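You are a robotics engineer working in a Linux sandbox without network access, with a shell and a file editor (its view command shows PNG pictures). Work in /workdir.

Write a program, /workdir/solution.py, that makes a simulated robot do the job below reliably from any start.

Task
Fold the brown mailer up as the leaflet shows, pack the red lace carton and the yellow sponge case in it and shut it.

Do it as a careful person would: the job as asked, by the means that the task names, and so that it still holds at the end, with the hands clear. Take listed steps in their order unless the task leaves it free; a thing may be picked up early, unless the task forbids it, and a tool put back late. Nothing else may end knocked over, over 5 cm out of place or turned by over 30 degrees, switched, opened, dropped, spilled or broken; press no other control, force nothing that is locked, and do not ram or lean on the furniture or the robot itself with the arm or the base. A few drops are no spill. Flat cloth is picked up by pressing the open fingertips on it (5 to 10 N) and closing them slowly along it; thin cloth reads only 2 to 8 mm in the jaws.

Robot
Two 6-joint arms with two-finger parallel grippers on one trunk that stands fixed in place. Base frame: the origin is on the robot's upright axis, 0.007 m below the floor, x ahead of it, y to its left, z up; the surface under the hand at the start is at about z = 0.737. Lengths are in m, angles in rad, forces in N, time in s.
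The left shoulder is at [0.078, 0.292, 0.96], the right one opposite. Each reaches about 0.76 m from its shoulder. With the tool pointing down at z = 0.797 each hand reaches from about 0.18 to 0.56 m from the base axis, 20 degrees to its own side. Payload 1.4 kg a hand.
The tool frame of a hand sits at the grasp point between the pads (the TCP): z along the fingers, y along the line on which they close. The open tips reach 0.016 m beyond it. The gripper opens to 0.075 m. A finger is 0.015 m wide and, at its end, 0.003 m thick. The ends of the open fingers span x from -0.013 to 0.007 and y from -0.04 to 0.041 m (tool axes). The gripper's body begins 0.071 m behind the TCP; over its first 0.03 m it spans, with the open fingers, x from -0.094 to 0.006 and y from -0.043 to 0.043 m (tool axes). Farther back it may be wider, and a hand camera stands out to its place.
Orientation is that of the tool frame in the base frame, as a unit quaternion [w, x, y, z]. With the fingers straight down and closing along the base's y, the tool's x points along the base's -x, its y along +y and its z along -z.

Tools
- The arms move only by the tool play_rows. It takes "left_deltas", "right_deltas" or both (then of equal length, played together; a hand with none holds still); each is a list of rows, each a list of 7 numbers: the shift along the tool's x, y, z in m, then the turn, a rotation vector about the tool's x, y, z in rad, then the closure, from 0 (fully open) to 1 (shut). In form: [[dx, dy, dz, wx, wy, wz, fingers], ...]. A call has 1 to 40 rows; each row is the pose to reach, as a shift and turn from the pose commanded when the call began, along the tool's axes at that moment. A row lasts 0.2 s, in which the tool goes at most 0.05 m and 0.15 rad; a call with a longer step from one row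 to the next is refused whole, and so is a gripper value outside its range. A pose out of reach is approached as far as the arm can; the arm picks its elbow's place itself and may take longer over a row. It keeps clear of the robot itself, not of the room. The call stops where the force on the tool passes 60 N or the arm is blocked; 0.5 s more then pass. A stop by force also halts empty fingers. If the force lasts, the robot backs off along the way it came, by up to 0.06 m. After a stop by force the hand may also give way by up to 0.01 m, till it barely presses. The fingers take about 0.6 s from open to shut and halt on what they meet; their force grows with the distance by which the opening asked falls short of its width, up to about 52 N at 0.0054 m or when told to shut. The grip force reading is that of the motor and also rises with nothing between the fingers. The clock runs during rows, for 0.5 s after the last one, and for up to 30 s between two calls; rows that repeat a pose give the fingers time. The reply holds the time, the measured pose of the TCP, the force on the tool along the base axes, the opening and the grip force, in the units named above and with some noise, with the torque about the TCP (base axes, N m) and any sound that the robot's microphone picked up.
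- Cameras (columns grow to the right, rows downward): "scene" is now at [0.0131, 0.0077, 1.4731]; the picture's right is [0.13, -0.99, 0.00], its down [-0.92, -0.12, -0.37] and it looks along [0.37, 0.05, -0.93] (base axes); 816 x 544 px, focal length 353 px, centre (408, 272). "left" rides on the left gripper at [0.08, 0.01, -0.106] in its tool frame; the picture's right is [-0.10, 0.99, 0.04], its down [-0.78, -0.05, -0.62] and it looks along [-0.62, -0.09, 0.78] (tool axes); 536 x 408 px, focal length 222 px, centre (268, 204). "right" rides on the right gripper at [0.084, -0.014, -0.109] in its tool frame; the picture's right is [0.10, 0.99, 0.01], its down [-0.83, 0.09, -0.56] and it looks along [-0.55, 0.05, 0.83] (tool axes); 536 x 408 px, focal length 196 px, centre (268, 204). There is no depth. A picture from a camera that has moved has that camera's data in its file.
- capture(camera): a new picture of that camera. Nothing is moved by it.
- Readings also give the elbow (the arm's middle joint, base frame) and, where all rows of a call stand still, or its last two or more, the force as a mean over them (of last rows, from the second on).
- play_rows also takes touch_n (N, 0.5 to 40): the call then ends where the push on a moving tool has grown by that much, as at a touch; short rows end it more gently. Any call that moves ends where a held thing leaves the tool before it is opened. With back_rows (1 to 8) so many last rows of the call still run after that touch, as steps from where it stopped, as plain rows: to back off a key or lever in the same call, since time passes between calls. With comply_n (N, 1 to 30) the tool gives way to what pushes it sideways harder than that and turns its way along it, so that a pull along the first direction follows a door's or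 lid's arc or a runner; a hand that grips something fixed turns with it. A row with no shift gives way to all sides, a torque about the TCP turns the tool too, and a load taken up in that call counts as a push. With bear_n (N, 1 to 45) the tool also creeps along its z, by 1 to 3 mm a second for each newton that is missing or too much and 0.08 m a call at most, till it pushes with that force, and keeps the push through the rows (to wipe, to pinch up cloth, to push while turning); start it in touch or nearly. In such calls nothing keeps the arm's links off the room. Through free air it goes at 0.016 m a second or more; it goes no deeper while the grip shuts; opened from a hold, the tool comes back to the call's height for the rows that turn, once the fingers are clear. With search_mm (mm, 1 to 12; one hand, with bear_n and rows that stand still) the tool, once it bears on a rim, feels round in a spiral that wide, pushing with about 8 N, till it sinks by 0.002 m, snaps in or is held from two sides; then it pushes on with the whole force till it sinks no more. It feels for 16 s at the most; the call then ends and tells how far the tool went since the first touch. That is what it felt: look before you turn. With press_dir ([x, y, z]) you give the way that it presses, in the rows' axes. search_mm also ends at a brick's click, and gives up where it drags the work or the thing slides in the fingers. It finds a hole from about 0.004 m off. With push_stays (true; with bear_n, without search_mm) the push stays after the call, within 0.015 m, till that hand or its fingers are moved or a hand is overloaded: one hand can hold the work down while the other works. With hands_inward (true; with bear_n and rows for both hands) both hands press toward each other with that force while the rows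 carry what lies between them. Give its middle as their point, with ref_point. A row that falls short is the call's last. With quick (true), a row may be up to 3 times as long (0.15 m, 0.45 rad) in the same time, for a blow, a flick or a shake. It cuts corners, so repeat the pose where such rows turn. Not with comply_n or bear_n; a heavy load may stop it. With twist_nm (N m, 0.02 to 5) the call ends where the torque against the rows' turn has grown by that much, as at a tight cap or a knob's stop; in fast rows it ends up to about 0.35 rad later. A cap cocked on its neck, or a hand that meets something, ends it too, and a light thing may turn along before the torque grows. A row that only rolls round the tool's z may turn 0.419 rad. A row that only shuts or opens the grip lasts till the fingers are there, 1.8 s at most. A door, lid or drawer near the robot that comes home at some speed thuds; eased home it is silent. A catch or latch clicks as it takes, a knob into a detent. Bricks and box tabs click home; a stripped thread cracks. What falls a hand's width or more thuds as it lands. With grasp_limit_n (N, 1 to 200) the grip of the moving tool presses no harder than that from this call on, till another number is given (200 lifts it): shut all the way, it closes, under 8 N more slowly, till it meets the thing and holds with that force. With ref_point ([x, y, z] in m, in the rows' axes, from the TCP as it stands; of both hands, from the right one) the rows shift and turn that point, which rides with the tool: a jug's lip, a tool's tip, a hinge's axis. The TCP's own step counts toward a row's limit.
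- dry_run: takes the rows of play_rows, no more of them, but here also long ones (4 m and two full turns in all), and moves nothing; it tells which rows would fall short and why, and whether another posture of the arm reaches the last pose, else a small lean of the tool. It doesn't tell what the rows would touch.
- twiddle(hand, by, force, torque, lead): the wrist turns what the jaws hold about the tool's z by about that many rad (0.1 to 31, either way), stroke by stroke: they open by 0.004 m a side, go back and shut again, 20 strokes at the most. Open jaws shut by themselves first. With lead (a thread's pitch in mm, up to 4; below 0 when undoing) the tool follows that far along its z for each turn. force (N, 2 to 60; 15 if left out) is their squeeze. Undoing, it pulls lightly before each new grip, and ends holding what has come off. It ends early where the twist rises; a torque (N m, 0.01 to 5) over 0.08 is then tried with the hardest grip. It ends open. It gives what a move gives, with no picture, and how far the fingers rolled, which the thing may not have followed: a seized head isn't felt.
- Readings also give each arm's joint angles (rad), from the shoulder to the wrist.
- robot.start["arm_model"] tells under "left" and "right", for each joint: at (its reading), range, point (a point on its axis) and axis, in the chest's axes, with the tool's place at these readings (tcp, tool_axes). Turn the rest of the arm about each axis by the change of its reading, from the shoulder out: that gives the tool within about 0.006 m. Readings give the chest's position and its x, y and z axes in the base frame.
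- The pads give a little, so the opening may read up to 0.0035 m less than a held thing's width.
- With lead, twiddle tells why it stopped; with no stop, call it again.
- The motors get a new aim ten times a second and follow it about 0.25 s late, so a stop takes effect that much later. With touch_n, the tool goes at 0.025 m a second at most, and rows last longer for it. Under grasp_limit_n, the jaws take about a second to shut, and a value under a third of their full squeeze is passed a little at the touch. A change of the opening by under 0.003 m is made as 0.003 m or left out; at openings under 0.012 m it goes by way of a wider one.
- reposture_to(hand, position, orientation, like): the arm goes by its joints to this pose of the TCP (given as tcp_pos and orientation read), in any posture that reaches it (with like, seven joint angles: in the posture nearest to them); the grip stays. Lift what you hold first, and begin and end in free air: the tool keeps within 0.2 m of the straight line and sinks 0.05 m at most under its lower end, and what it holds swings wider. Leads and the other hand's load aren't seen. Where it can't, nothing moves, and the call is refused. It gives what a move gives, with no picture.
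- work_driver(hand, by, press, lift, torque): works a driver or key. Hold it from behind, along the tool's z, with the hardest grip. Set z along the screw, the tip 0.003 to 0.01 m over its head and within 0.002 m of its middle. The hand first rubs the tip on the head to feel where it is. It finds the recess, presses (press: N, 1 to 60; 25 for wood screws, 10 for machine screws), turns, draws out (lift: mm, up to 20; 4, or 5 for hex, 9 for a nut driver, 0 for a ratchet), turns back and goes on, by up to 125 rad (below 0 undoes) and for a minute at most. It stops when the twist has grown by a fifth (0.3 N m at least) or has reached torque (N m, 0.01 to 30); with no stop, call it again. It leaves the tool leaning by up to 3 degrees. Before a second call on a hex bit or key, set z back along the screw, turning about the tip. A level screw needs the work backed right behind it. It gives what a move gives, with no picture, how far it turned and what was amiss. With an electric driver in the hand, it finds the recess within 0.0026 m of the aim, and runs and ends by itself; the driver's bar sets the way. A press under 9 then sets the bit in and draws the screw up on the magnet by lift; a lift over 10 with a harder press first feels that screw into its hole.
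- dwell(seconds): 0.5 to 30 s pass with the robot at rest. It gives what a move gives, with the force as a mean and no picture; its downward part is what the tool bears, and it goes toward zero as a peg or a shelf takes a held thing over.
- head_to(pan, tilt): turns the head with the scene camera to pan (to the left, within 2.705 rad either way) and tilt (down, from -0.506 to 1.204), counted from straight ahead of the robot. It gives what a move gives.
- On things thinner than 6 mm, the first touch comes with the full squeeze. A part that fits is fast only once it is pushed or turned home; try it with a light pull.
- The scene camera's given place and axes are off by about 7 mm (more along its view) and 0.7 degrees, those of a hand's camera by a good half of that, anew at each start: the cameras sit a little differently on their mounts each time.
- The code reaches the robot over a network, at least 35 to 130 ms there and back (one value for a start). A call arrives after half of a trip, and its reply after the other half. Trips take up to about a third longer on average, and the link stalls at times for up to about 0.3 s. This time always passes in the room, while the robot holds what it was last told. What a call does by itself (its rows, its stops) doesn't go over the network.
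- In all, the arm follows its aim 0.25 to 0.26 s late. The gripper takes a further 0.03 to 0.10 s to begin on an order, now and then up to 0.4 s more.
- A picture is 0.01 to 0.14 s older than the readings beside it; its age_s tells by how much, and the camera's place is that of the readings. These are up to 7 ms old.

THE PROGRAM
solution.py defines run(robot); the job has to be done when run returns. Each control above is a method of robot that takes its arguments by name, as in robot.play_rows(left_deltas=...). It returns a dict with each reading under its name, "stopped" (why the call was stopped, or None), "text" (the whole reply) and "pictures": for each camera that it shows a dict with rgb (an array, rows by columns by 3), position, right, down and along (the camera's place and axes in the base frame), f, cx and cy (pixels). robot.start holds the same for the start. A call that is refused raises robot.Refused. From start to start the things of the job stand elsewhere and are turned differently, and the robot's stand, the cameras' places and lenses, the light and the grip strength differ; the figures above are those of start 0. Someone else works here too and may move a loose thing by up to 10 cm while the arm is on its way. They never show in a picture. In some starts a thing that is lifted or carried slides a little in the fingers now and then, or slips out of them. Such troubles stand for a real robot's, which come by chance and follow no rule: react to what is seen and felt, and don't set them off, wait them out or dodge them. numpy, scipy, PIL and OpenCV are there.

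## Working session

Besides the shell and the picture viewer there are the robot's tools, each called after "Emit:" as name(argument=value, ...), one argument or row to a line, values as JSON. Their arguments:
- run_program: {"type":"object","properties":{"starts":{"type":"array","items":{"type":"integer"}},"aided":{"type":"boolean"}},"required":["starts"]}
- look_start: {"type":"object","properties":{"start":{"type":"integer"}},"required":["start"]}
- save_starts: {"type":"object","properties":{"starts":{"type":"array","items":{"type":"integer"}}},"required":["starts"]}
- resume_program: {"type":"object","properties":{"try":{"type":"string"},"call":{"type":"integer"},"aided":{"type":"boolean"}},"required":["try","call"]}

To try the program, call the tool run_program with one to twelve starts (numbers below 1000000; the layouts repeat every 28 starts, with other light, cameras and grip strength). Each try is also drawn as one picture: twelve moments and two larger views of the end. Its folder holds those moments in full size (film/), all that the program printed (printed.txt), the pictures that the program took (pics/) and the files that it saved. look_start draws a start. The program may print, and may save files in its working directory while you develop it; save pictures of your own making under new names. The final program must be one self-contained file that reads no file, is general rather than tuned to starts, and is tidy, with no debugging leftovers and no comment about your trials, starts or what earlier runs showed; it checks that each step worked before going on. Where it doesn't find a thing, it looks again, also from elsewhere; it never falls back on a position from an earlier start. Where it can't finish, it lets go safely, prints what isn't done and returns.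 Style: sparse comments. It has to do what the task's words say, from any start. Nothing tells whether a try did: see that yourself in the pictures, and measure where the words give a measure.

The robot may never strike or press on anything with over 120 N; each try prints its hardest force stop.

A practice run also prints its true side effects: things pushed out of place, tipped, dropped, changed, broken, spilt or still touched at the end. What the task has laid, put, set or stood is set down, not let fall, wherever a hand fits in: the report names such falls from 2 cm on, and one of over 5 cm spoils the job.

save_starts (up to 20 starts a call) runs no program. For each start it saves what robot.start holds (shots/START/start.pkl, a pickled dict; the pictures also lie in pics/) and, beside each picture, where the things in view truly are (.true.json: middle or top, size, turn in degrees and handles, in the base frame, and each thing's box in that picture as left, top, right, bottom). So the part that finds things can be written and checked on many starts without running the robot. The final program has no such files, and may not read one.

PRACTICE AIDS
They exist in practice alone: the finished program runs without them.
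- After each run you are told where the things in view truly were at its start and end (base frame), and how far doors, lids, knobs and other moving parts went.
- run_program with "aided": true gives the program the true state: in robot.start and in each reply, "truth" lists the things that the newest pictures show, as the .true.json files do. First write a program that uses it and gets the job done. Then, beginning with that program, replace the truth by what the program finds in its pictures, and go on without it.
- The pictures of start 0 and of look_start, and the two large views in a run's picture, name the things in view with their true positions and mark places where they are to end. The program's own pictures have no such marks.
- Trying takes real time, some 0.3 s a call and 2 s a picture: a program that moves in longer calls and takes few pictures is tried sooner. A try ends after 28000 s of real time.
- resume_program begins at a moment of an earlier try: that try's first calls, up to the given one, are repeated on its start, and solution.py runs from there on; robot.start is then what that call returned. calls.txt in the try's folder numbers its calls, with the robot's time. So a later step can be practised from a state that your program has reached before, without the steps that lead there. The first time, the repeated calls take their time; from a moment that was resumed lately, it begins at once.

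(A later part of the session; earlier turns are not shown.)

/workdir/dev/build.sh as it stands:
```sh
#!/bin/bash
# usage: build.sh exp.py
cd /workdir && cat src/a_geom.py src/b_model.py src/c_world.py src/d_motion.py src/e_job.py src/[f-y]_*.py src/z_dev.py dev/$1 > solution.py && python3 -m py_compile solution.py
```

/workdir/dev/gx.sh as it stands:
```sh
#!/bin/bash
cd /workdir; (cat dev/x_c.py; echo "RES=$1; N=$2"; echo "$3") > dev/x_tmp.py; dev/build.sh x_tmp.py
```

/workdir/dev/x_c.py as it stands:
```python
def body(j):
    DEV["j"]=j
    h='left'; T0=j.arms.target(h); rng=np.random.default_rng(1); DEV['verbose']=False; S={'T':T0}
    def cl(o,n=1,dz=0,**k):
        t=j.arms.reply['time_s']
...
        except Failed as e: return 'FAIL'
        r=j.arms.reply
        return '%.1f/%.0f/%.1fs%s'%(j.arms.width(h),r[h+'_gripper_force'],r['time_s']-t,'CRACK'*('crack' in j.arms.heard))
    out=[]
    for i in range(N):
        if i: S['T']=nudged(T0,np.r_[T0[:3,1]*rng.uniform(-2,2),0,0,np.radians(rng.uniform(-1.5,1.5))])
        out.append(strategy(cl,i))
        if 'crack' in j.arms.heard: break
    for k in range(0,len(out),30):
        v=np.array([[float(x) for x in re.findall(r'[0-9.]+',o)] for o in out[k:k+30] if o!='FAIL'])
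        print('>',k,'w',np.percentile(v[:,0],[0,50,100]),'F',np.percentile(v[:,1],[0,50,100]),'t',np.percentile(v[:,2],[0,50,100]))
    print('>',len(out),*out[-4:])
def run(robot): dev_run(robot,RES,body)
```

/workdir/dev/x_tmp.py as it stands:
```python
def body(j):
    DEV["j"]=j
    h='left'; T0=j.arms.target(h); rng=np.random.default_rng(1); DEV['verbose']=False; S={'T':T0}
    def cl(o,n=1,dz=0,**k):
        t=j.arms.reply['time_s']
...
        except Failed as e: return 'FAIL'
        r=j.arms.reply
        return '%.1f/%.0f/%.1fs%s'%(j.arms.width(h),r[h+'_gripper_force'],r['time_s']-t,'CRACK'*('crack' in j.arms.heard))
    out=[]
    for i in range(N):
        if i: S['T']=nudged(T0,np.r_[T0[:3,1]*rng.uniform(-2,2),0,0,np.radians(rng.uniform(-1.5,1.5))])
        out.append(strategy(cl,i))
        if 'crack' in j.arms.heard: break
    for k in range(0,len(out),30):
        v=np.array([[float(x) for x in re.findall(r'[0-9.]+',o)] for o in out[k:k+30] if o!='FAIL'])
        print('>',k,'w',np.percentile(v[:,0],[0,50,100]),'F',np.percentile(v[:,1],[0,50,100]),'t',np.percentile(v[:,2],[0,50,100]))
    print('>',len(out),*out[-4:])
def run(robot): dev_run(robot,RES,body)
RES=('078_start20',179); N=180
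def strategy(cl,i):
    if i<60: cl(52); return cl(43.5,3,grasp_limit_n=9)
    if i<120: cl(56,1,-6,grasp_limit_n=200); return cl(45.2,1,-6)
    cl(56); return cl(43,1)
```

Emit:
resume_program(
  try="078_start20",
  call=179,
)

```text
start 20: the program ran to its end; ended at 401 s after 5 calls; force stops 0; side effects: lace carton broken; picture: runs/113_start20/film.png
truly, at the start (base frame, m): brown mailer middle [0.396, -0.014, 0.724], turned -110.0 degrees; red lace carton middle [0.453, 0.365, 0.731], turned -95.0 degrees; brown mailer inside top [0.399, -0.015, 0.725], turned -110.0 degrees; yellow sponge case middle [0.417, -0.395, 0.731], turned 54.0 degrees; brown mailer right wall top middle [0.336, -0.178, 0.724], turned to 0.0 degrees (shut 90.0, open 0.0); brown mailer right inner wall middle [0.324, -0.21, 0.724], turned to 0.0 degrees (shut 90.0, open 0.0); brown mailer right outer wall middle [0.348, -0.145, 0.724], turned to 0.0 degrees (shut 90.0, open 0.0); brown mailer right back ear middle [0.44, -0.174, 0.724], turned to 0.0 degrees (shut 90.0, open 0.0); brown mailer left front ear middle [0.351, 0.146, 0.724], turned to -0.0 degrees (shut 90.0, open 0.0); brown mailer right front ear middle [0.259, -0.107, 0.724], turned to -0.0 degrees (shut 90.0, open 0.0); brown mailer front wall middle [0.304, 0.02, 0.724], turned to 0.0 degrees (shut 90.0, open 0.0); brown mailer left outer wall middle [0.444, 0.118, 0.724], turned to 0.0 degrees (shut 90.0, open 0.0); brown mailer left wall top middle [0.456, 0.15, 0.724], turned to 0.0 degrees (shut 90.0, open 0.0); brown mailer left inner wall middle [0.468, 0.183, 0.724], turned to 0.0 degrees (shut 90.0, open 0.0); brown mailer right lid wing middle [0.538, -0.194, 0.724], turned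 to 0.0 degrees (shut 90.0, open 0.0); brown mailer back wall middle [0.488, -0.048, 0.724], turned to -0.0 degrees (shut 90.0, open 0.0)
truly, at the end (base frame, m): brown mailer middle [0.38, 0.002, 0.724], turned -88.0 degrees; red lace carton middle [0.452, 0.366, 0.731], turned -95.0 degrees; brown mailer inside top [0.384, 0.002, 0.725], turned -88.0 degrees; yellow sponge case middle [0.417, -0.395, 0.731], turned 54.0 degrees; brown mailer left lid wing middle [0.444, 0.126, 0.853], turned to 0.1 degrees (shut 90.0, open 0.0); brown mailer left outer wall middle [0.376, 0.111, 0.755], turned to 89.6 degrees (shut 90.0, open 0.0); brown mailer left wall top middle [0.376, 0.107, 0.787], turned to 91.1 degrees (shut 90.0, open 0.0); brown mailer left inner wall middle [0.376, 0.104, 0.755], turned to 88.2 degrees (shut 90.0, open 0.0); lace stud middle [0.756, 0.388, 0.739], turned -96.0 degrees; lace holder middle [0.778, 0.301, 0.729], turned -96.0 degrees; brown mailer right wall top middle [0.385, -0.103, 0.787], turned to 91.3 degrees (shut 90.0, open 0.0); brown mailer right lid wing middle [0.454, -0.115, 0.853], turned to 0.0 degrees (shut 90.0, open 0.0); brown mailer back wall middle [0.447, 0.005, 0.755], turned to 89.0 degrees (shut 90.0, open 0.0); brown mailer right outer wall middle [0.385, -0.106, 0.755], turned to 89.6 degrees (shut 90.0, open 0.0); brown mailer right inner wall middle [0.385, -0.099, 0.755], turned to 88.0 degrees (shut 90.0, open 0.0); brown mailer lid middle [0.449, 0.005, 0.852], turned to 0.1 degrees (shut 90.0, open 0.0)
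truly, parts that move: brown mailer right wall top turns from 90 (shut) to 0 (open) degrees: 0 at the start, 0 to 91.3 on the way, 91.3 at the end; brown mailer right inner wall turns from 90 (shut) to 0 (open) degrees: 0 at the start, 0 to 88 on the way, 88 at the end; brown mailer right outer wall turns from 90 (shut) to 0 (open) degrees: 0 at the start, 0 to 89.6 on the way, 89.6 at the end; brown mailer right back ear turns from 90 (shut) to 0 (open) degrees: 0 at the start, 0 to 0 on the way, 0 at the end; brown mailer left front ear turns from 90 (shut) to 0 (open) degrees: -0 at the start, -0 to -0 on the way, -0 at the end; brown mailer right front ear turns from 90 (shut) to 0 (open) degrees: -0 at the start, -0 to -0 on the way, -0 at the end; brown mailer front wall turns from 90 (shut) to 0 (open) degrees: 0 at the start, 0 to 0 on the way, 0 at the end; brown mailer left outer wall turns from 90 (shut) to 0 (open) degrees: 0 at the start, 0 to 89.6 on the way, 89.6 at the end
```

```bash
cd /workdir && grep "^>" runs/113_start20/log.txt | cut -c1-200; grep -c "left the" runs/113_start20/log.txt; ls runs/113_start20
```

```text
> 0 w [43.6 44.  44.5] F [ 0.   5.5 11. ] t [2.1 2.3 2.5]
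> 2 44.5/11/2.1s 43.6/0/2.5sCRACK
1
calls.txt
film
film.png
log.pkl
log.txt
printed.txt
solution.py
```

```bash
cd /workdir && sed -i 's/DEV\["j"\]=j/DEV["j"]=j/; s/DEV\[.verbose.\]=False; S={.T.:T0}/DEV["verbose"]=False; S=DEV["S"]={"T":T0}/' dev/x_c.py && dev/gx.sh "('065_start0',165)" 1 "def strategy(cl,i):
    j=DEV['j']; S=DEV['S']; T0=S['T']; o=44; along=unit(np.cross(T0[:3,1],[0,0,1]))
    print('> tilt',np.degrees(np.arccos(-T0[2,2])))
    for dz in (-3,-6,-9,-12,-15,-18):
        cl(56,1,dz); print('> dz',dz,j.tip('left')[2,3].round(1),j.arms.force('left')[2])
        if j.arms.force('left')[2]>6: break
    low=j.tip('left')[2,3]-8
    for name,dx,dz in (('deep',0,low),('deep end',48,low),('end',48,0),('shallow',0,low+14),('normal',0,0)):
        S['T']=nudged(T0,np.r_[along*dx,0,0,0]); cl(56,1,dz); out=[]
        for k in range(5):
            cl(56,0,dz); out.append(cl(o,3,dz))
        print('>',name,j.tip('left')[2,3].round(1),o,*out)
        if j.arms.width('left')<o+0.3: o-=2.5
        cl(60,0,dz)
    return cl(60)"
```

```text
(no output)
```

Emit:
resume_program(
  try="065_start0",
  call=165,
)

```text
start 0: the program ran to its end; ended at 462 s after 67 calls; force stops 0; side effects: lace carton broken; picture: runs/114_start0/film.png
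truly, at the start (base frame, m): brown mailer middle [0.301, 0.052, 0.739], turned -75.0 degrees; red lace carton middle [0.296, 0.432, 0.746], turned -166.0 degrees; brown mailer inside top [0.305, 0.053, 0.74], turned -75.0 degrees; yellow sponge case middle [0.341, -0.282, 0.746], turned 173.0 degrees; brown mailer right outer wall middle [0.338, -0.083, 0.739], turned to 0.0 degrees (shut 90.0, open 0.0); brown mailer right wall top middle [0.347, -0.117, 0.739], turned to 0.0 degrees (shut 90.0, open 0.0); brown mailer right inner wall middle [0.356, -0.15, 0.739], turned to 0.0 degrees (shut 90.0, open 0.0); brown mailer right front ear middle [0.243, -0.104, 0.739], turned to -0.0 degrees (shut 90.0, open 0.0); brown mailer right back ear middle [0.43, -0.053, 0.739], turned to 0.0 degrees (shut 90.0, open 0.0); brown mailer front wall middle [0.207, 0.026, 0.739], turned to 0.0 degrees (shut 90.0, open 0.0); brown mailer left outer wall middle [0.264, 0.187, 0.739], turned to 0.0 degrees (shut 90.0, open 0.0); brown mailer back wall middle [0.396, 0.078, 0.739], turned to -0.0 degrees (shut 90.0, open 0.0); brown mailer left wall top middle [0.255, 0.22, 0.739], turned to 0.0 degrees (shut 90.0, open 0.0); brown mailer left back ear middle [0.358, 0.207, 0.739], turned to 0.0 degrees (shut 90.0, open 0.0); brown mailer left inner wall middle [0.246, 0.253, 0.739], turned to 0.0 degrees (shut 90.0, open 0.0); brown mailer left front ear middle [0.172, 0.156, 0.739], turned to -0.0 degrees (shut 90.0, open 0.0)
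truly, at the end (base frame, m): brown mailer middle [0.387, 0.015, 0.739], turned -88.0 degrees; red lace carton middle [0.295, 0.432, 0.746], turned -166.0 degrees; brown mailer inside top [0.391, 0.016, 0.74], turned -88.0 degrees; yellow sponge case middle [0.341, -0.282, 0.746], turned 173.0 degrees; lace stud middle [0.564, 0.486, 0.754], turned -84.0 degrees; lace stud middle [0.559, 0.528, 0.754], turned -84.0 degrees; lace holder middle [0.599, 0.448, 0.744], turned -84.0 degrees; brown mailer left outer wall middle [0.383, 0.124, 0.771], turned to 89.6 degrees (shut 90.0, open 0.0); brown mailer left wall top middle [0.383, 0.121, 0.802], turned to 91.5 degrees (shut 90.0, open 0.0); brown mailer left inner wall middle [0.383, 0.117, 0.771], turned to 87.8 degrees (shut 90.0, open 0.0); brown mailer left lid wing middle [0.452, 0.138, 0.868], turned to 0.0 degrees (shut 90.0, open 0.0); brown mailer right wall top middle [0.39, -0.09, 0.802], turned to 90.7 degrees (shut 90.0, open 0.0); brown mailer right lid wing middle [0.459, -0.103, 0.868], turned to 0.4 degrees (shut 90.0, open 0.0); brown mailer right outer wall middle [0.39, -0.093, 0.771], turned to 89.6 degrees (shut 90.0, open 0.0); brown mailer right inner wall middle [0.39, -0.086, 0.771], turned to 88.7 degrees (shut 90.0, open 0.0); brown mailer front wall middle [0.32, 0.013, 0.77], turned to 89.0 degrees (shut 90.0, open 0.0)
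truly, parts that move: brown mailer right outer wall turns from 90 (shut) to 0 (open) degrees: 0 at the start, 0 to 89.6 on the way, 89.6 at the end; brown mailer right wall top turns from 90 (shut) to 0 (open) degrees: 0 at the start, 0 to 90.7 on the way, 90.7 at the end; brown mailer right inner wall turns from 90 (shut) to 0 (open) degrees: 0 at the start, 0 to 88.7 on the way, 88.7 at the end; brown mailer right front ear turns from 90 (shut) to 0 (open) degrees: -0 at the start, -0 to -0 on the way, -0 at the end; brown mailer right back ear turns from 90 (shut) to 0 (open) degrees: 0 at the start, 0 to 0 on the way, 0 at the end; brown mailer front wall turns from 90 (shut) to 0 (open) degrees: 0 at the start, 0 to 89 on the way, 89 at the end; brown mailer left outer wall turns from 90 (shut) to 0 (open) degrees: 0 at the start, 0 to 89.6 on the way, 89.6 at the end; brown mailer back wall turns from 90 (shut) to 0 (open) degrees: -0 at the start, -0 to -0 on the way, -0 at the end
```

```bash
cd /workdir && grep "^>" runs/114_start0/log.txt | cut -c1-200; grep -c "left the" runs/114_start0/log.txt
```

```text
> tilt 9.999999845434935
> dz -3 6.2 1.4
> dz -6 3.2 0.9
> dz -9 0.8 4.4
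> dz -12 0.1 10.7
> deep 0.9 44 42.9/4/2.7s 44.0/0/1.7s 44.0/0/1.6s 44.0/0/1.7s 44.0/0/1.7s
> deep end 1.1 41.5 42.0/4/1.6s 40.7/5/3.1sCRACK 41.8/0/6.3sCRACK 41.8/2/1.6sCRACK 41.8/0/1.4sCRACK
> end 7.4 41.5 41.8/0/6.2sCRACK 41.8/0/6.2sCRACK 42.0/0/6.3sCRACK 42.0/0/1.7sCRACK 42.0/0/1.6sCRACK
> shallow 13.9 41.5 39.8/5/1.9sCRACK 41.8/0/1.6sCRACK 41.8/0/1.7sCRACK 41.8/0/1.6sCRACK 41.8/0/1.6sCRACK
> normal 8.3 41.5 41.8/0/1.7sCRACK 41.8/0/1.6sCRACK 41.8/0/1.7sCRACK 41.8/0/1.7sCRACK 41.8/0/1.7sCRACK
> 0 w [59.8 59.8 59.8] F [0. 0. 0.] t [1. 1. 1.]
> 1 59.8/0/1.0sCRACK
2
```

```bash
cd /workdir && dev/gx.sh "('065_start0',165)" 1 "def strategy(cl,i):
    j=DEV['j']; S=DEV['S']; T0=S['T']
    for o in (45.5,45,44.5,44,43.5):
        out=[]
        for k in range(3):
            cl(o+4,0,-5); cl(o+4,1,-21); F=j.arms.force('left')[2]; a=cl(o,1,-21)
            j.carry('left',[(T0,-4,o)],6); out.append('F%.0f %s>%s'%(F,a,cl(o,2,-4)))
        print('>',o,*out)
    return cl(60)"
```

```text
(no output)
```

Emit:
resume_program(
  try="065_start0",
  call=165,
)

```text
start 0: the program ran to its end; ended at 482 s after 76 calls; force stops 0; side effects: lace carton broken; picture: runs/115_start0/film.png
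truly, at the start (base frame, m): brown mailer middle [0.301, 0.052, 0.739], turned -75.0 degrees; red lace carton middle [0.296, 0.432, 0.746], turned -166.0 degrees; brown mailer inside top [0.305, 0.053, 0.74], turned -75.0 degrees; yellow sponge case middle [0.341, -0.282, 0.746], turned 173.0 degrees; brown mailer right outer wall middle [0.338, -0.083, 0.739], turned to 0.0 degrees (shut 90.0, open 0.0); brown mailer right wall top middle [0.347, -0.117, 0.739], turned to 0.0 degrees (shut 90.0, open 0.0); brown mailer right inner wall middle [0.356, -0.15, 0.739], turned to 0.0 degrees (shut 90.0, open 0.0); brown mailer right front ear middle [0.243, -0.104, 0.739], turned to -0.0 degrees (shut 90.0, open 0.0); brown mailer right back ear middle [0.43, -0.053, 0.739], turned to 0.0 degrees (shut 90.0, open 0.0); brown mailer front wall middle [0.207, 0.026, 0.739], turned to 0.0 degrees (shut 90.0, open 0.0); brown mailer left outer wall middle [0.264, 0.187, 0.739], turned to 0.0 degrees (shut 90.0, open 0.0); brown mailer back wall middle [0.396, 0.078, 0.739], turned to -0.0 degrees (shut 90.0, open 0.0); brown mailer left wall top middle [0.255, 0.22, 0.739], turned to 0.0 degrees (shut 90.0, open 0.0); brown mailer left back ear middle [0.358, 0.207, 0.739], turned to 0.0 degrees (shut 90.0, open 0.0); brown mailer left inner wall middle [0.246, 0.253, 0.739], turned to 0.0 degrees (shut 90.0, open 0.0); brown mailer left front ear middle [0.172, 0.156, 0.739], turned to -0.0 degrees (shut 90.0, open 0.0)
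truly, at the end (base frame, m): brown mailer middle [0.387, 0.015, 0.739], turned -88.0 degrees; red lace carton middle [0.296, 0.432, 0.746], turned -166.0 degrees; brown mailer inside top [0.391, 0.016, 0.74], turned -88.0 degrees; yellow sponge case middle [0.341, -0.282, 0.746], turned 173.0 degrees; lace stud middle [0.564, 0.486, 0.754], turned -84.0 degrees; lace stud middle [0.559, 0.528, 0.754], turned -84.0 degrees; lace holder middle [0.599, 0.448, 0.744], turned -84.0 degrees; brown mailer left outer wall middle [0.383, 0.124, 0.771], turned to 89.6 degrees (shut 90.0, open 0.0); brown mailer left wall top middle [0.383, 0.121, 0.802], turned to 91.5 degrees (shut 90.0, open 0.0); brown mailer left inner wall middle [0.383, 0.117, 0.771], turned to 87.8 degrees (shut 90.0, open 0.0); brown mailer left lid wing middle [0.452, 0.138, 0.868], turned to 0.0 degrees (shut 90.0, open 0.0); brown mailer right wall top middle [0.39, -0.09, 0.802], turned to 90.7 degrees (shut 90.0, open 0.0); brown mailer right lid wing middle [0.459, -0.103, 0.868], turned to 0.4 degrees (shut 90.0, open 0.0); brown mailer right outer wall middle [0.39, -0.093, 0.771], turned to 89.6 degrees (shut 90.0, open 0.0); brown mailer right inner wall middle [0.39, -0.086, 0.771], turned to 88.7 degrees (shut 90.0, open 0.0); brown mailer front wall middle [0.32, 0.013, 0.77], turned to 89.0 degrees (shut 90.0, open 0.0)
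truly, parts that move: brown mailer right outer wall turns from 90 (shut) to 0 (open) degrees: 0 at the start, 0 to 89.6 on the way, 89.6 at the end; brown mailer right wall top turns from 90 (shut) to 0 (open) degrees: 0 at the start, 0 to 90.7 on the way, 90.7 at the end; brown mailer right inner wall turns from 90 (shut) to 0 (open) degrees: 0 at the start, 0 to 88.7 on the way, 88.7 at the end; brown mailer right front ear turns from 90 (shut) to 0 (open) degrees: -0 at the start, -0 to -0 on the way, -0 at the end; brown mailer right back ear turns from 90 (shut) to 0 (open) degrees: 0 at the start, 0 to 0 on the way, 0 at the end; brown mailer front wall turns from 90 (shut) to 0 (open) degrees: 0 at the start, 0 to 89 on the way, 89 at the end; brown mailer left outer wall turns from 90 (shut) to 0 (open) degrees: 0 at the start, 0 to 89.6 on the way, 89.6 at the end; brown mailer back wall turns from 90 (shut) to 0 (open) degrees: -0 at the start, -0 to -0 on the way, -0 at the end
```

```bash
cd /workdir && grep "^>" runs/115_start0/log.txt | cut -c1-200; grep -c "left the" runs/115_start0/log.txt
```

```text
> 45.5 F26 47.1/6/1.1s>46.0/1/1.3s F28 47.3/7/1.1s>46.0/0/1.2s F26 47.3/8/1.2s>46.0/0/1.3s
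> 45 F27 46.6/8/1.1s>44.7/0/1.3sCRACK F27 46.6/7/1.0sCRACK>45.3/0/1.2sCRACK F27 46.9/8/1.4sCRACK>45.3/0/1.2sCRACK
> 44.5 F28 45.8/8/1.1sCRACK>44.2/0/1.2sCRACK F25 45.8/8/1.0sCRACK>44.2/0/1.2sCRACK F27 45.8/8/1.1sCRACK>44.2/0/1.3sCRACK
> 44 F27 45.8/8/1.1sCRACK>44.2/0/1.2sCRACK F27 45.8/8/1.1sCRACK>44.2/0/1.2sCRACK F26 45.8/8/1.3sCRACK>44.2/0/1.3sCRACK
> 43.5 F27 44.7/8/1.0sCRACK>43.1/0/1.2sCRACK F27 44.7/8/1.0sCRACK>43.1/0/1.2sCRACK F26 44.7/8/1.1sCRACK>43.1/0/1.3sCRACK
> 0 w [60.3 60.3 60.3] F [0. 0. 0.] t [1. 1. 1.]
> 1 60.3/0/1.0sCRACK
0
```

```bash
cd /workdir && dev/gx.sh "('105_start155',181)" 1 "def strategy(cl,i):
    j=DEV['j']; S=DEV['S']; T0=S['T']; rng=np.random.default_rng(0)
    for a,o,n,k,jit in ((56,45.5,1,{},0),(56,45.5,1,{},2.5),(56,45.1,1,{},2.5),(75,44.3,3,{},2.5),(48.3,45.2,0,{},0),(53,44.5,3,dict(grasp_limit_n=3),2),(56,43,1,dict(grasp_limit_n=200),2),(56,41,1,{},0),(56,39,1,{},0),(56,0,1,{},0)):
        out=[]
        for r in range(12 if o>42 else 2):
            S['T']=nudged(T0,np.r_[T0[:3,1]*rng.uniform(-jit,jit),0,0,np.radians(rng.uniform(-jit,jit))])
            cl(a,**k); out.append(cl(o,n,**k).replace('s','')); j.arms.heard=''
        print('>',a,o,k,jit,*out)
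    return cl(60)"
```

```text
(no output)
```

Emit:
resume_program(
  try="105_start155",
  call=181,
)

```text
start 155: the program ran to its end; ended at 635 s after 189 calls; force stops 0; side effects: none; picture: runs/116_start155/film.png
truly, at the start (base frame, m): brown mailer middle [0.36, -0.061, 0.74], turned -104.0 degrees; red lace carton middle [0.372, 0.286, 0.747], turned 100.0 degrees; brown mailer inside top [0.364, -0.062, 0.741], turned -104.0 degrees; yellow sponge case middle [0.391, -0.431, 0.747], turned -21.0 degrees; brown mailer left front ear middle [0.298, 0.093, 0.74], turned to -0.0 degrees (shut 90.0, open 0.0); brown mailer front wall middle [0.265, -0.038, 0.74], turned to 0.0 degrees (shut 90.0, open 0.0); brown mailer left outer wall middle [0.393, 0.075, 0.74], turned to 0.0 degrees (shut 90.0, open 0.0); brown mailer left wall top middle [0.401, 0.109, 0.74], turned to 0.0 degrees (shut 90.0, open 0.0); brown mailer left inner wall middle [0.409, 0.143, 0.74], turned to 0.0 degrees (shut 90.0, open 0.0); brown mailer left back ear middle [0.486, 0.048, 0.74], turned to 0.0 degrees (shut 90.0, open 0.0); brown mailer right front ear middle [0.234, -0.169, 0.74], turned to -0.0 degrees (shut 90.0, open 0.0); brown mailer back wall middle [0.455, -0.084, 0.74], turned to -0.0 degrees (shut 90.0, open 0.0); brown mailer right outer wall middle [0.327, -0.197, 0.74], turned to 0.0 degrees (shut 90.0, open 0.0); brown mailer right inner wall middle [0.311, -0.264, 0.74], turned to 0.0 degrees (shut 90.0, open 0.0); brown mailer right wall top middle [0.319, -0.231, 0.74], turned to 0.0 degrees (shut 90.0, open 0.0); brown mailer left lid wing middle [0.579, 0.01, 0.74], turned to 0.0 degrees (shut 90.0, open 0.0)
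truly, at the end (base frame, m): brown mailer middle [0.392, -0.03, 0.74], turned -92.0 degrees; red lace carton middle [0.37, 0.294, 0.747], turned 103.0 degrees; brown mailer inside top [0.396, -0.03, 0.741], turned -92.0 degrees; yellow sponge case middle [0.391, -0.431, 0.747], turned -21.0 degrees; brown mailer left outer wall middle [0.396, 0.079, 0.772], turned to 89.6 degrees (shut 90.0, open 0.0); brown mailer left front ear middle [0.359, 0.076, 0.771], turned to 89.6 degrees (shut 90.0, open 0.0); brown mailer left inner wall middle [0.396, 0.071, 0.772], turned to 88.2 degrees (shut 90.0, open 0.0); brown mailer left wall top middle [0.396, 0.075, 0.803], turned to 91.1 degrees (shut 90.0, open 0.0); brown mailer left back ear middle [0.433, 0.074, 0.771], turned to 89.6 degrees (shut 90.0, open 0.0); brown mailer left lid wing middle [0.465, 0.088, 0.87], turned to 0.5 degrees (shut 90.0, open 0.0); lace holder middle [0.654, 0.327, 0.745], turned -85.0 degrees; brown mailer right wall top middle [0.389, -0.135, 0.803], turned to 91.4 degrees (shut 90.0, open 0.0); brown mailer right front ear middle [0.352, -0.134, 0.771], turned to 89.6 degrees (shut 90.0, open 0.0); brown mailer front wall middle [0.325, -0.028, 0.771], turned to 89.0 degrees (shut 90.0, open 0.0); brown mailer right lid wing middle [0.458, -0.153, 0.87], turned to 0.0 degrees (shut 90.0, open 0.0); brown mailer right outer wall middle [0.389, -0.138, 0.772], turned to 89.6 degrees (shut 90.0, open 0.0)
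truly, parts that move: brown mailer left front ear turns from 90 (shut) to 0 (open) degrees: -0 at the start, -42.9 to 149.1 on the way, 89.6 at the end; brown mailer front wall turns from 90 (shut) to 0 (open) degrees: 0 at the start, 0 to 150.5 on the way, 89 at the end; brown mailer left outer wall turns from 90 (shut) to 0 (open) degrees: 0 at the start, -0.1 to 90.5 on the way, 89.6 at the end; brown mailer left wall top turns from 90 (shut) to 0 (open) degrees: 0 at the start, 0 to 95.5 on the way, 91.1 at the end; brown mailer left inner wall turns from 90 (shut) to 0 (open) degrees: 0 at the start, 0 to 111 on the way, 88.2 at the end; brown mailer left back ear turns from 90 (shut) to 0 (open) degrees: 0 at the start, 0 to 146.7 on the way, 89.6 at the end; brown mailer right front ear turns from 90 (shut) to 0 (open) degrees: -0 at the start, -42.9 to 147 on the way, 89.6 at the end; brown mailer back wall turns from 90 (shut) to 0 (open) degrees: -0 at the start, -0.2 to 88.8 on the way, 88.8 at the end
```

```bash
cd /workdir && grep "^>" runs/116_start155/log.txt | cut -c1-220; grep -c "left the" runs/116_start155/log.txt
```

```text
> 56 45.5 {} 0 44.6/44/1.5 44.8/45/2.1 44.8/45/2.0 45.0/46/1.0 45.0/46/0.9 45.0/46/1.3 45.0/46/2.1 45.0/46/2.1 45.0/46/2.1 45.0/47/2.1 45.0/46/2.1 45.1/46/2.3
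> 56 45.5 {} 2.5 46.6/7/1.2 46.6/12/1.1 46.6/14/1.8 46.7/13/1.2 46.9/13/1.4 46.4/6/1.8 47.2/14/1.2 47.0/14/1.2 47.2/15/1.2 47.0/14/1.2 47.5/17/1.3 47.2/17/1.2
> 56 45.1 {} 2.5 46.9/14/1.4 45.9/5/1.2 45.8/4/1.1 45.8/6/1.2 46.2/8/1.2 46.4/14/1.4 46.6/14/1.4 46.7/17/1.1 46.9/14/1.2 47.2/19/1.2 46.7/17/1.3 48.2/24/1.1
> 75 44.3 {} 2.5 47.8/29/2.0 47.2/23/1.8 47.8/28/1.9 46.4/18/1.9 46.6/18/1.8 46.7/21/1.8 46.4/19/1.9 46.7/22/1.8 46.2/15/1.8 46.1/17/1.9 46.1/13/1.9 46.1/17/1.8
> 48.3 45.2 {} 0 46.1/5/0.8 46.1/5/1.2 46.1/4/1.3 46.1/5/0.8 46.1/5/0.7 46.1/5/1.2 46.1/6/1.3 46.1/6/1.3 46.1/5/0.8 46.1/5/1.2 46.1/5/1.3 46.1/5/1.3
> 53 44.5 {'grasp_limit_n': 3} 2 45.8/6/2.3 45.8/6/2.1 45.8/6/2.0 45.6/6/1.7 45.8/7/2.2 45.8/7/2.0 45.8/6/1.9 45.8/6/1.9 45.8/6/2.1 45.6/6/2.0 46.1/2/1.8 45.8/6/1.9
> 56 43 {'grasp_limit_n': 200} 2 45.4/19/1.2 45.1/18/1.8 45.1/19/1.0 45.1/18/1.1 45.1/18/1.1 45.1/18/1.2 45.1/18/1.2 45.1/21/1.2 45.1/19/0.9 45.4/23/1.3 45.1/18/1.4 45.1/18/1.4
> 56 41 {} 0 45.3/31/1.7 45.1/30/1.8
> 56 39 {} 0 45.0/48/1.4 45.0/48/1.7
> 56 0 {} 0 45.0/50/1.6 45.0/49/1.5
> 0 w [59.8 59.8 59.8] F [0. 0. 0.] t [1.6 1.6 1.6]
> 1 59.8/0/1.6s
8
```

```bash
cd /workdir && diff /tmp/src_104/g_pack.py src/g_pack.py; diff /tmp/src_104/e_job.py src/e_job.py; cat dev/gx.sh; wc -l src/*
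```

```text
35,38c35,38
<         for opening in width - SQUEEZE[item] - np.arange(0, 3, 0.4):
<             self.carry(hand, [(grasp, 0, width + 10)], settle=1)
<             self.carry(hand, [(grasp, 0, opening)], settle=1)
<             if self.arms.reply[hand + "_gripper_force"] > 1.8:
---
>         for opening in width - np.arange(1.5, 3.1, 0.3):
>             self.carry(hand, [(grasp, 0, width + 7)], settle=1, grasp_limit_n=3)
>             self.carry(hand, [(grasp, 0, opening)], settle=4)
>             if self.arms.reply[hand + "_gripper_force"] > 1.4:
10d9
< SQUEEZE = {"carton": 0.5, "case": 1.7}
25c24
< def astride(lid, tuck, gap=0, radius=41):
---
> def astride(lid, tuck, gap=0, radius=41, ahead=0):
27c26
<     to_y = np.clip(lid - 28, 0, 41)
---
>     to_y = np.clip(lid - 28, ahead, 41)
90,92d88
<     def lag(self, hand):
<         return self.target(hand)[:3, 3] - self.tip(hand)[:3, 3]
< 
96,104d91
<     def insist(self, goals, tries=1, speed=40):
<         """Moves on to waypoints, making up for the lag that the readings show."""
<         for _ in range(tries):
<             self.go_both({h: [(p + np.clip(self.lag(h), -30, 30), R, opening)]
<                           for h, (p, R, opening) in goals.items()}, speed)
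<             if all(np.linalg.norm(self.tip(h)[:3, 3] - goals[h][0]) < 2 for h in goals):
<                 return True
<         return False
< 
118c105
<         self.go_both({h: way_out(h) for h in hands})
---
>         self.go_both({h: way_out(h) for h in hands}, grasp_limit_n=200)
#!/bin/bash
cd /workdir; (cat dev/x_c.py; echo "RES=$1; N=$2"; echo "$3") > dev/x_tmp.py; dev/build.sh x_tmp.py
  169 src/a_geom.py
   97 src/b_model.py
  316 src/c_world.py
  109 src/d_motion.py
  166 src/e_job.py
  268 src/f_fold.py
   77 src/g_pack.py
  161 src/h_close.py
   55 src/i_run.py
   12 src/j_main.txt
  106 src/z_dev.py
 1536 total
```

```bash
cd /workdir && cat src/g_pack.py
```

```text
    def find_item(self, item):
        table = pose((400, 0, self.world.box[2, 3]))
        for spot in ((320, 205, 960), (470, 330, 930), (250, 330, 950)):
            self.arms.move(AHEAD, {h: [(np.multiply(spot, (s, 1, 1)), aim(0, 0, 15), 0)] for h, s in SIDE.items()}, 220)
            for camera in ("scene", *HANDS):
                place = self.world.find_item(self.view(camera), item, table, 560)
                if place is not None:
                    return place
        raise Failed(f"the {item} is nowhere in view")

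    def is_packed(self, item, place):
        corners = [(x * ITEMS[item][0] / 2, y * ITEMS[item][1] / 2, 0) for x in (-1, 1) for y in (-1, 1)]
        return (abs(apply(inv(self.world.box) @ place, corners) - (0, 10, 0))[:, :2] < (88, 72)).all()

    def carry(self, hand, stations, speed=150, settle=0, **options):
        path = [(T[:3, 3] + (0, 0, up), T[:3, :3], opening) for T, up, opening in stations]
        self.arms.move(np.eye(4), {hand: path}, speed, settle, **options)

    def pick(self, hand, item, place, misses):
        """Lifts the item and gives the fingers' slant. They close no more than needed, since a carton is soft."""
        self.carry(hand, [(pose(place[:3, 3], self.arms.target(hand)[:3, :3]), 160, MAX_OPENING)], 200)
        for _ in range(3):
            self.carry(hand, [(best_grasp(hand, place, self.world.box)[1], 80, MAX_OPENING)], 200, 2)
            seen = self.world.find_item(self.view(hand), item, place, 130)
            if seen is None and not misses:
                return None
            was, place = place, place if seen is None else seen
            if np.linalg.norm(between(was, place)[:3]) < 25:
                break
        slant, grasp = best_grasp(hand, place, self.world.box)
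        width = ITEMS[item][0 if self.world.item_width > 36 else 2]
        self.carry(hand, [(grasp, 40, MAX_OPENING), (grasp, 22, MAX_OPENING)], 100)
        self.carry(hand, [(grasp, 0, MAX_OPENING)], 15, touch_n=12 + 8 * self.failures)
        for opening in width - np.arange(1.5, 3.1, 0.3):
            self.carry(hand, [(grasp, 0, width + 7)], settle=1, grasp_limit_n=3)
            self.carry(hand, [(grasp, 0, opening)], settle=4)
            if self.arms.reply[hand + "_gripper_force"] > 1.4:
                self.carry(hand, [(grasp, 15, opening)], 100)
                return slant
        self.carry(hand, [(grasp, 0, MAX_OPENING), (grasp, 40, MAX_OPENING)], 100)
        return None

    def set_down(self, hand, item, path, R):
        """Carries the item along the path, as long as it stays in the fingers, and lets go."""
        width = self.arms.opening[hand]
        for p in path:
            self.arms.slipped = False
            self.go(hand, [(p, R, width)], 120 if p[2] > 15 else 40)
            if self.arms.slipped and p[2] > 18:
                if self.world.find_item(self.view(hand), item, pose(self.arms.tip(hand)[:3, 3] - (0, 0, 8)), 20) is None:
                    break
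        self.go(hand, [(p, R, width + 14)], settle=2)
        self.go(hand, [((p[0], p[1] - 15, 100), R, width + 14)], 100)

    def pack(self, item):
        place, misses = np.eye(4), 0
        for _ in range(7):
            was, place = place, self.find_item(item)
            misses = min(misses + 1, 3) if np.linalg.norm(between(was, place)[:3]) < 20 else 0
            self.survey()
            print('item', item, (inv(self.world.box) @ place)[:2, 3], self.world.item_width)  # DEV
            if self.is_packed(item, place):
                return
            hand = "right" if (inv(self.world.box) @ place)[0, 3] > 0 else "left"
            slant = self.pick(hand, item, place, misses)
            print('item width', self.world.item_width)  # DEV
            x, y, _ = self.tip(hand)[:3, 3]
            if slant == PACKING_SLANT:
                back = 66 - ITEMS[item][1] / 2
                over = [(x, y, 85)] if x < 200 else [(190, -10, 25), (160, -10, 85)]
                down = [(40, 0, 85), (40, 5, 55), (40, 5, 18), (40, back, 15), (40, back, 9)]
                self.set_down(hand, item, over + down, aim(0, 0, slant))
            elif slant is not None:
                self.set_down(hand, item, [(250, 0, 25), (250, 0, 7)], aim(0, 0, slant))
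            self.leave(*HANDS)
        raise Failed(f"the {item} could not be put in")
```

```bash
cd /workdir && cat dev/x_c.py; tail -12 dev/x_tmp.py; sed -n 1,60p src/e_job.py; cat src/d_motion.py
```

```text
def body(j):
    DEV["j"]=j
    h='left'; T0=j.arms.target(h); rng=np.random.default_rng(1); DEV["verbose"]=False; S=DEV["S"]={"T":T0}
    def cl(o,n=1,dz=0,**k):
        t=j.arms.reply['time_s']
        try: j.carry(h,[(S["T"],dz,o)],settle=n,**k)
        except Failed as e: return 'FAIL'
        r=j.arms.reply
        return '%.1f/%.0f/%.1fs%s'%(j.arms.width(h),r[h+'_gripper_force'],r['time_s']-t,'CRACK'*('crack' in j.arms.heard))
    out=[]
    for i in range(N):
        if i: S['T']=nudged(T0,np.r_[T0[:3,1]*rng.uniform(-2,2),0,0,np.radians(rng.uniform(-1.5,1.5))])
        out.append(strategy(cl,i))
        if 'crack' in j.arms.heard: break
    for k in range(0,len(out),30):
        v=np.array([[float(x) for x in re.findall(r'[0-9.]+',o)] for o in out[k:k+30] if o!='FAIL'])
        print('>',k,'w',np.percentile(v[:,0],[0,50,100]),'F',np.percentile(v[:,1],[0,50,100]),'t',np.percentile(v[:,2],[0,50,100]))
    print('>',len(out),*out[-4:])
def run(robot): dev_run(robot,RES,body)
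    print('>',len(out),*out[-4:])
def run(robot): dev_run(robot,RES,body)
RES=('105_start155',181); N=1
def strategy(cl,i):
    j=DEV['j']; S=DEV['S']; T0=S['T']; rng=np.random.default_rng(0)
    for a,o,n,k,jit in ((56,45.5,1,{},0),(56,45.5,1,{},2.5),(56,45.1,1,{},2.5),(75,44.3,3,{},2.5),(48.3,45.2,0,{},0),(53,44.5,3,dict(grasp_limit_n=3),2),(56,43,1,dict(grasp_limit_n=200),2),(56,41,1,{},0),(56,39,1,{},0),(56,0,1,{},0)):
        out=[]
        for r in range(12 if o>42 else 2):
            S['T']=nudged(T0,np.r_[T0[:3,1]*rng.uniform(-jit,jit),0,0,np.radians(rng.uniform(-jit,jit))])
            cl(a,**k); out.append(cl(o,n,**k).replace('s','')); j.arms.heard=''
        print('>',a,o,k,jit,*out)
    return cl(60)


# ---------------------------------------------------------------- the job

REST = (215, -10, 110), aim(0, 0, 15)
HIGH = (190, 20, 205), aim(90, -50), 0
SIDE_VIEW = (170, -80, 180), aim(90, -40), MAX_OPENING
FRONT_RIM = (68, -67, 49), aim(90, -48)
PACKING_SLANT = 30
FEW_EDGES = 24
BACK = 91
TILT = panel_pose("right outer", {"right outer": -7})


def ear_distance(hand, box):
    return np.linalg.norm(apply(box, (170 * SIDE[hand], 90, 0))[:2] - (60, -300 * SIDE[hand]))


def ear_slant(hand, box):
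    """How far a hand has to point ahead to work on its back ear."""
    return np.interp(ear_distance(hand, box), (200, 380, 430, 520), (-20, 11, 14, 30))


def astride(lid, tuck, gap=0, radius=41, ahead=0):
    """The waypoint with one fingertip on the tuck and the other on the lid, or that far off it."""
    to_y = np.clip(lid - 28, ahead, 41)
    R = rot([np.radians(to_y), 0, 0]) @ aim(90, -30)
    opening = min((radius * sind(tuck) + HALF_THICKNESS * (1 - cosd(tuck)) + gap) / cosd(lid - to_y), MAX_OPENING)
    point = apply(panel_pose("tuck", {"back": BACK, "lid": lid, "tuck": tuck}), (-68, 259.2 + radius, 0))
    return point - opening / 2 * R[:, 1] - 4 * R[:, 0], R, opening


def best_grasp(hand, place, box):
    """The slant and fingertip pose with which an arm best reaches an item, clear of the stand and the mailer."""
    def merit(option):
        slant, T = option
        margin = min(joint_margin(joints_for(hand, pose((0, 0, z)) @ T @ inv(TIP))) for z in (0, 85))
        bulk = apply(T, [(84, 0, -125), (-70, 0, -100)])
        room = bulk[:, 0].min() - 205
        if abs((inv(box) @ T)[0, 3]) > 110:
            room = min(room, abs(apply(inv(box), bulk)[:, 0]).min() - 175)
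        spin = (SIDE[hand] * np.degrees(np.arctan2(T[0, 1], -T[1, 1])) + 300) % 360 - 120
        return min(margin, room / 150 + 0.15, 0.15) - abs(spin - 45) / 5000 - abs(slant - PACKING_SLANT) / 600

    return max(((slant, place @ planar(0, 0, 8, turn) @ pose(R=aim(0, 0, slant)))
                for turn in (0, 180) for slant in (PACKING_SLANT, 45, 10, -10, -30)), key=merit)


class Job:
    def __init__(self, robot):
        self.robot = robot
        self.world = World(robot.start)
        self.arms = Arms(robot, self.world)
        self.lead = self.holder = self.trouble = None
        self.failures, self.lost, self.tuck = 0, False, 52

    @property
    def near(self):
        """The hand on whose side the mailer lies."""
        return "left" if apply(self.world.box, (0, 100, 0))[1] > 0 else "right"


# ---------------------------------------------------------------- moving

UPRIGHT = np.array([[0, -1, 0], [-1, 0, 0], [0, 0, -1.0]])
AHEAD = planar(0, 0, 0, -90)


def aim(spin=0, to_x=0, to_y=0):
    """Fingers down and camera at the front, spun about Z, then pointed toward X and Y (degrees)."""
    return rot(np.radians([to_y, -to_x, 0])) @ rot([0, 0, np.radians(spin)]) @ UPRIGHT


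def sided(hand, T):
    return T if hand == "right" else np.diag([-1, 1, 1, 1]) @ T @ np.diag([1, -1, 1, 1])


def lean(degrees):
    """Leans a hand outward, about Y."""
    return rot([0, np.radians(degrees), 0])


def polar(radius, angle, behind=0):
    """A point in the XZ plane, that far behind a panel that stands at the angle."""
    return np.array([radius * cosd(angle) + behind * sind(angle), 0, radius * sind(angle) - behind * cosd(angle)])


def touching(point, normal, R):
    """Where the shut fingertips have to be to touch a face at a point."""
    x, y, _ = R.T
    return point + 3.5 * x + (7.5 * abs(x @ normal) + 3 * abs(y @ normal)) * normal


def shifted(waypoint, by):
    return np.add(waypoint[0], by), *waypoint[1:]


def tcp_reading(reply, hand):
    w, x, y, z = reply[hand + "_orientation"]
    return pose(1000 * np.array(reply[hand + "_tcp_pos"]), Rotation.from_quat([x, y, z, w]).as_matrix())


class Arms:
    """Moves the true fingertips along waypoints: (position, orientation, opening)."""

    def __init__(self, robot, world):
        self.robot, self.world, self.reply = robot, world, robot.start
        self.command = {h: tcp_reading(robot.start, h) for h in HANDS}
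        self.opening = {h: min(1000 * robot.start[h + "_width"], MAX_OPENING) for h in HANDS}
        self.heard, self.slipped = "", False

    def target(self, hand):
        return self.world.true_tcp(hand, self.command[hand]) @ TIP

    def tip(self, hand):
        return self.world.true_tcp(hand, tcp_reading(self.reply, hand)) @ TIP

    def width(self, hand):
        return 1000 * self.reply[hand + "_width"]

    def force(self, hand):
        return np.array(self.reply.get(hand + "_mean force", self.reply[hand + "_contact_force"]))

    def move(self, frame, paths, speed=150, settle=0, **options):
        """Both hands pass their n-th waypoints together; speed is in mm/s."""
        tracks = {h: [(self.target(h), self.opening[h])] for h in paths}
        for i in range(max(map(len, paths.values()))):
            legs, count = {}, 1
            for h, path in paths.items():
                p, R, opening = path[min(i, len(path) - 1)]
                T, was = tracks[h][-1]
                twist = between(T, frame @ pose(p, R))
                legs[h] = T, twist, was, opening
                count = max(count, np.linalg.norm(twist[:3]) / (0.2 * speed),
                            np.linalg.norm(twist[3:]) / 0.13, abs(opening - was) / 25)
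            count = int(np.ceil(count - 0.02))
            for h, (T, twist, was, opening) in legs.items():
                tracks[h] += [(nudged(T, twist * k / count), was + (opening - was) * k / count)
                              for k in range(1, count + 1)]
        rows = {h: [(self.world.command_for(h, T @ inv(TIP)), opening)
                    for T, opening in track[1:] + track[-1:] * settle] for h, track in tracks.items()}
        while any(rows.values()):
            rows = self.play(rows, options)

    def play(self, rows, options):
        """Plays as many rows as fit in a call and gives back those that are left."""
        deltas = {}
        for h, track in rows.items():
            steps = [(inv(self.command[h]) @ T, opening) for T, opening in track[:40]]
            deltas[h + "_deltas"] = [np.r_[D[:3, 3] / 1000, rotvec(D[:3, :3]),
                                           np.clip(1 - opening / MAX_OPENING, 0, 1)].tolist()
                                     for D, opening in steps]
        self.reply = self.robot.play_rows(**deltas, **options)
        for h, track in rows.items():
            self.command[h], self.opening[h] = track[:40][-1]
        dev_played(self, rows)  # DEV
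        self.heard += "".join(re.findall(r"heard:.*", self.reply["text"]))
        stop = self.reply["stopped"]
        if not stop and "out of reach" not in self.reply["text"]:
            return {h: track[40:] for h, track in rows.items()}
        count = max(map(len, rows.values()))
        rows = {h: rows.get(h) or [(self.command[h], self.opening[h])] * count for h in HANDS}
        self.command = {h: tcp_reading(self.reply, h) for h in HANDS}
        if "left the tool" not in str(stop):
            raise Failed("a move fell short: " + str(stop or "out of reach"))
        self.slipped = True
        done = min(int(re.search(r"row (\d+)", stop)[1]), count) - 1
        return {h: [(nudged(self.command[h], between(self.command[h], track[done][0]) / 2), track[done][1])]
                + track[done:] for h, track in rows.items()}
```

```bash
cd /workdir && sed -n 60,106p src/z_dev.py; cat dev/res.sh; dev/gx.sh "('078_start20',179)" 1 "def strategy(cl,i):
    j=DEV['j']; S=DEV['S']; T0=S['T']; rng=np.random.default_rng(0)
    for a,o,n,k,yaw in ((58,46.3,3,dict(grasp_limit_n=6),4),(56,45.5,3,dict(grasp_limit_n=6),4),(56,45.5,3,dict(grasp_limit_n=6),0),(56,45.5,1,dict(grasp_limit_n=200),0)):
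        out=[]
        for r in range(14):
            S['T']=nudged(T0,np.r_[T0[:3,1]*rng.uniform(-2,2),0,0,np.radians(rng.uniform(-1,1)+yaw*(-1)**r)])
            cl(a+6,**k); cl(a,**k); out.append(cl(o,n,**k).rsplit('/',1)[0]+'C'*('crack' in j.arms.heard)); j.arms.heard=''
        print('>',a,o,k,yaw,*out)
    return cl(60)"
```

```text
        if 'now' in t: f[n] = t['now']
        if n == 'brown mailer': print('  TRUE', t['centre'], t['yaw'], 'tilt', t['tilt'], end=' ')
    print(dev_short({k: f[k] for k in CREASES if k in f and abs(f[k]) > 0.6})); DEV.setdefault('f', {}).update(f)
    return f
def dev_run(robot, resume, body):
    DEV['out'] = open('log.txt', 'w')
    robot = Counted(robot)
    if resume:
        run, call = resume; DEV['call'] = call
        log = pickle.load(open('/workdir/runs/%s/log.pkl' % run, 'rb'))
        if run.startswith('006'): log = log[:1] + [(e[0], e[1] - 1, *e[2:]) for e in log[1:]]
        robot.start = log[0][3]
    job = Job(robot)
    if resume:
        job.world.mount, job.world.hues = log[0][1:3]
        e = [e for e in log if e[0] == 'play' and e[1] <= call][-1]
        job.arms.command, job.arms.opening, job.arms.reply = dict(e[3]), dict(e[4]), e[2]
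        if e[2]['stopped'] or run.startswith('048'): job.arms.command = {h: tcp_reading(e[2], h) for h in HANDS}
        for e in log[1:]:
            if e[1] <= call and e[0] == 'play': DEV.setdefault('f', {}).update(dev_names(e[2].get('truth', [])))
        e = [e for e in log[1:] if e[1] <= call][-1]
        job.world.x, job.world.P = e[-2].copy(), e[-1].copy()
    DEV['log'].append(('head', job.world.mount, job.world.hues, robot.start))
    if resume: DEV['log'] += [e for e in log[1:] if e[1] <= call and e[0] == 'play']
    try:
        body(job)
    except Exception:
        import traceback; print(''.join(l for l in traceback.format_exc().splitlines(True) if not l.strip().startswith(('~', '^'))))
    pickle.dump(DEV['log'], open('log.pkl', 'wb'))
def dev_tr(j, cam='scene'):
    v = j.view(cam); return v
def dev_f(j, cam):
    j.view(cam)
    r = DEV['log'][-1][3]
    return {t['name'].replace('brown mailer ', '').replace(' wall', '').replace('lid wing', 'wing').replace(' flap', ''): t['now'] for t in r['truth'] if 'now' in t}
def dev_dry(robot, deltas):
    r = robot.dry_run(**deltas)
    if r['text'] not in DEV.setdefault('dry', set()): print('DRY', {k: v for k, v in r.items() if k != 'truth'})
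    DEV['dry'].add(r['text'])
def dev_look(j, h):
    a = j.tip(h); j.look(h); b = j.tip(h)
    print('   tip moved', between(a, b)[:3], np.degrees(between(a, b)[3:]), 'play', j.world.x[j.world.PLAY][:3], np.degrees(j.world.x[j.world.PLAY][3:]))
def dev_sync(j):
    """believe the true folds, then look"""
    j.view('scene'); f = dict(DEV['f'])
    for k in CREASES: j.world.expect(k, f.get(k, 0), 0.5)
    j.world.loosen(4, 1.5); j.look('scene')
#!/bin/bash
# res.sh "[(run,call),..]" "first,last" ["{run:{attr:val}}"]
cd /workdir; (cat dev/x_res.py; echo "RES=$1; STEPS=$2; SET=${3:-dict()}") > dev/x_tmp.py; dev/build.sh x_tmp.py
```

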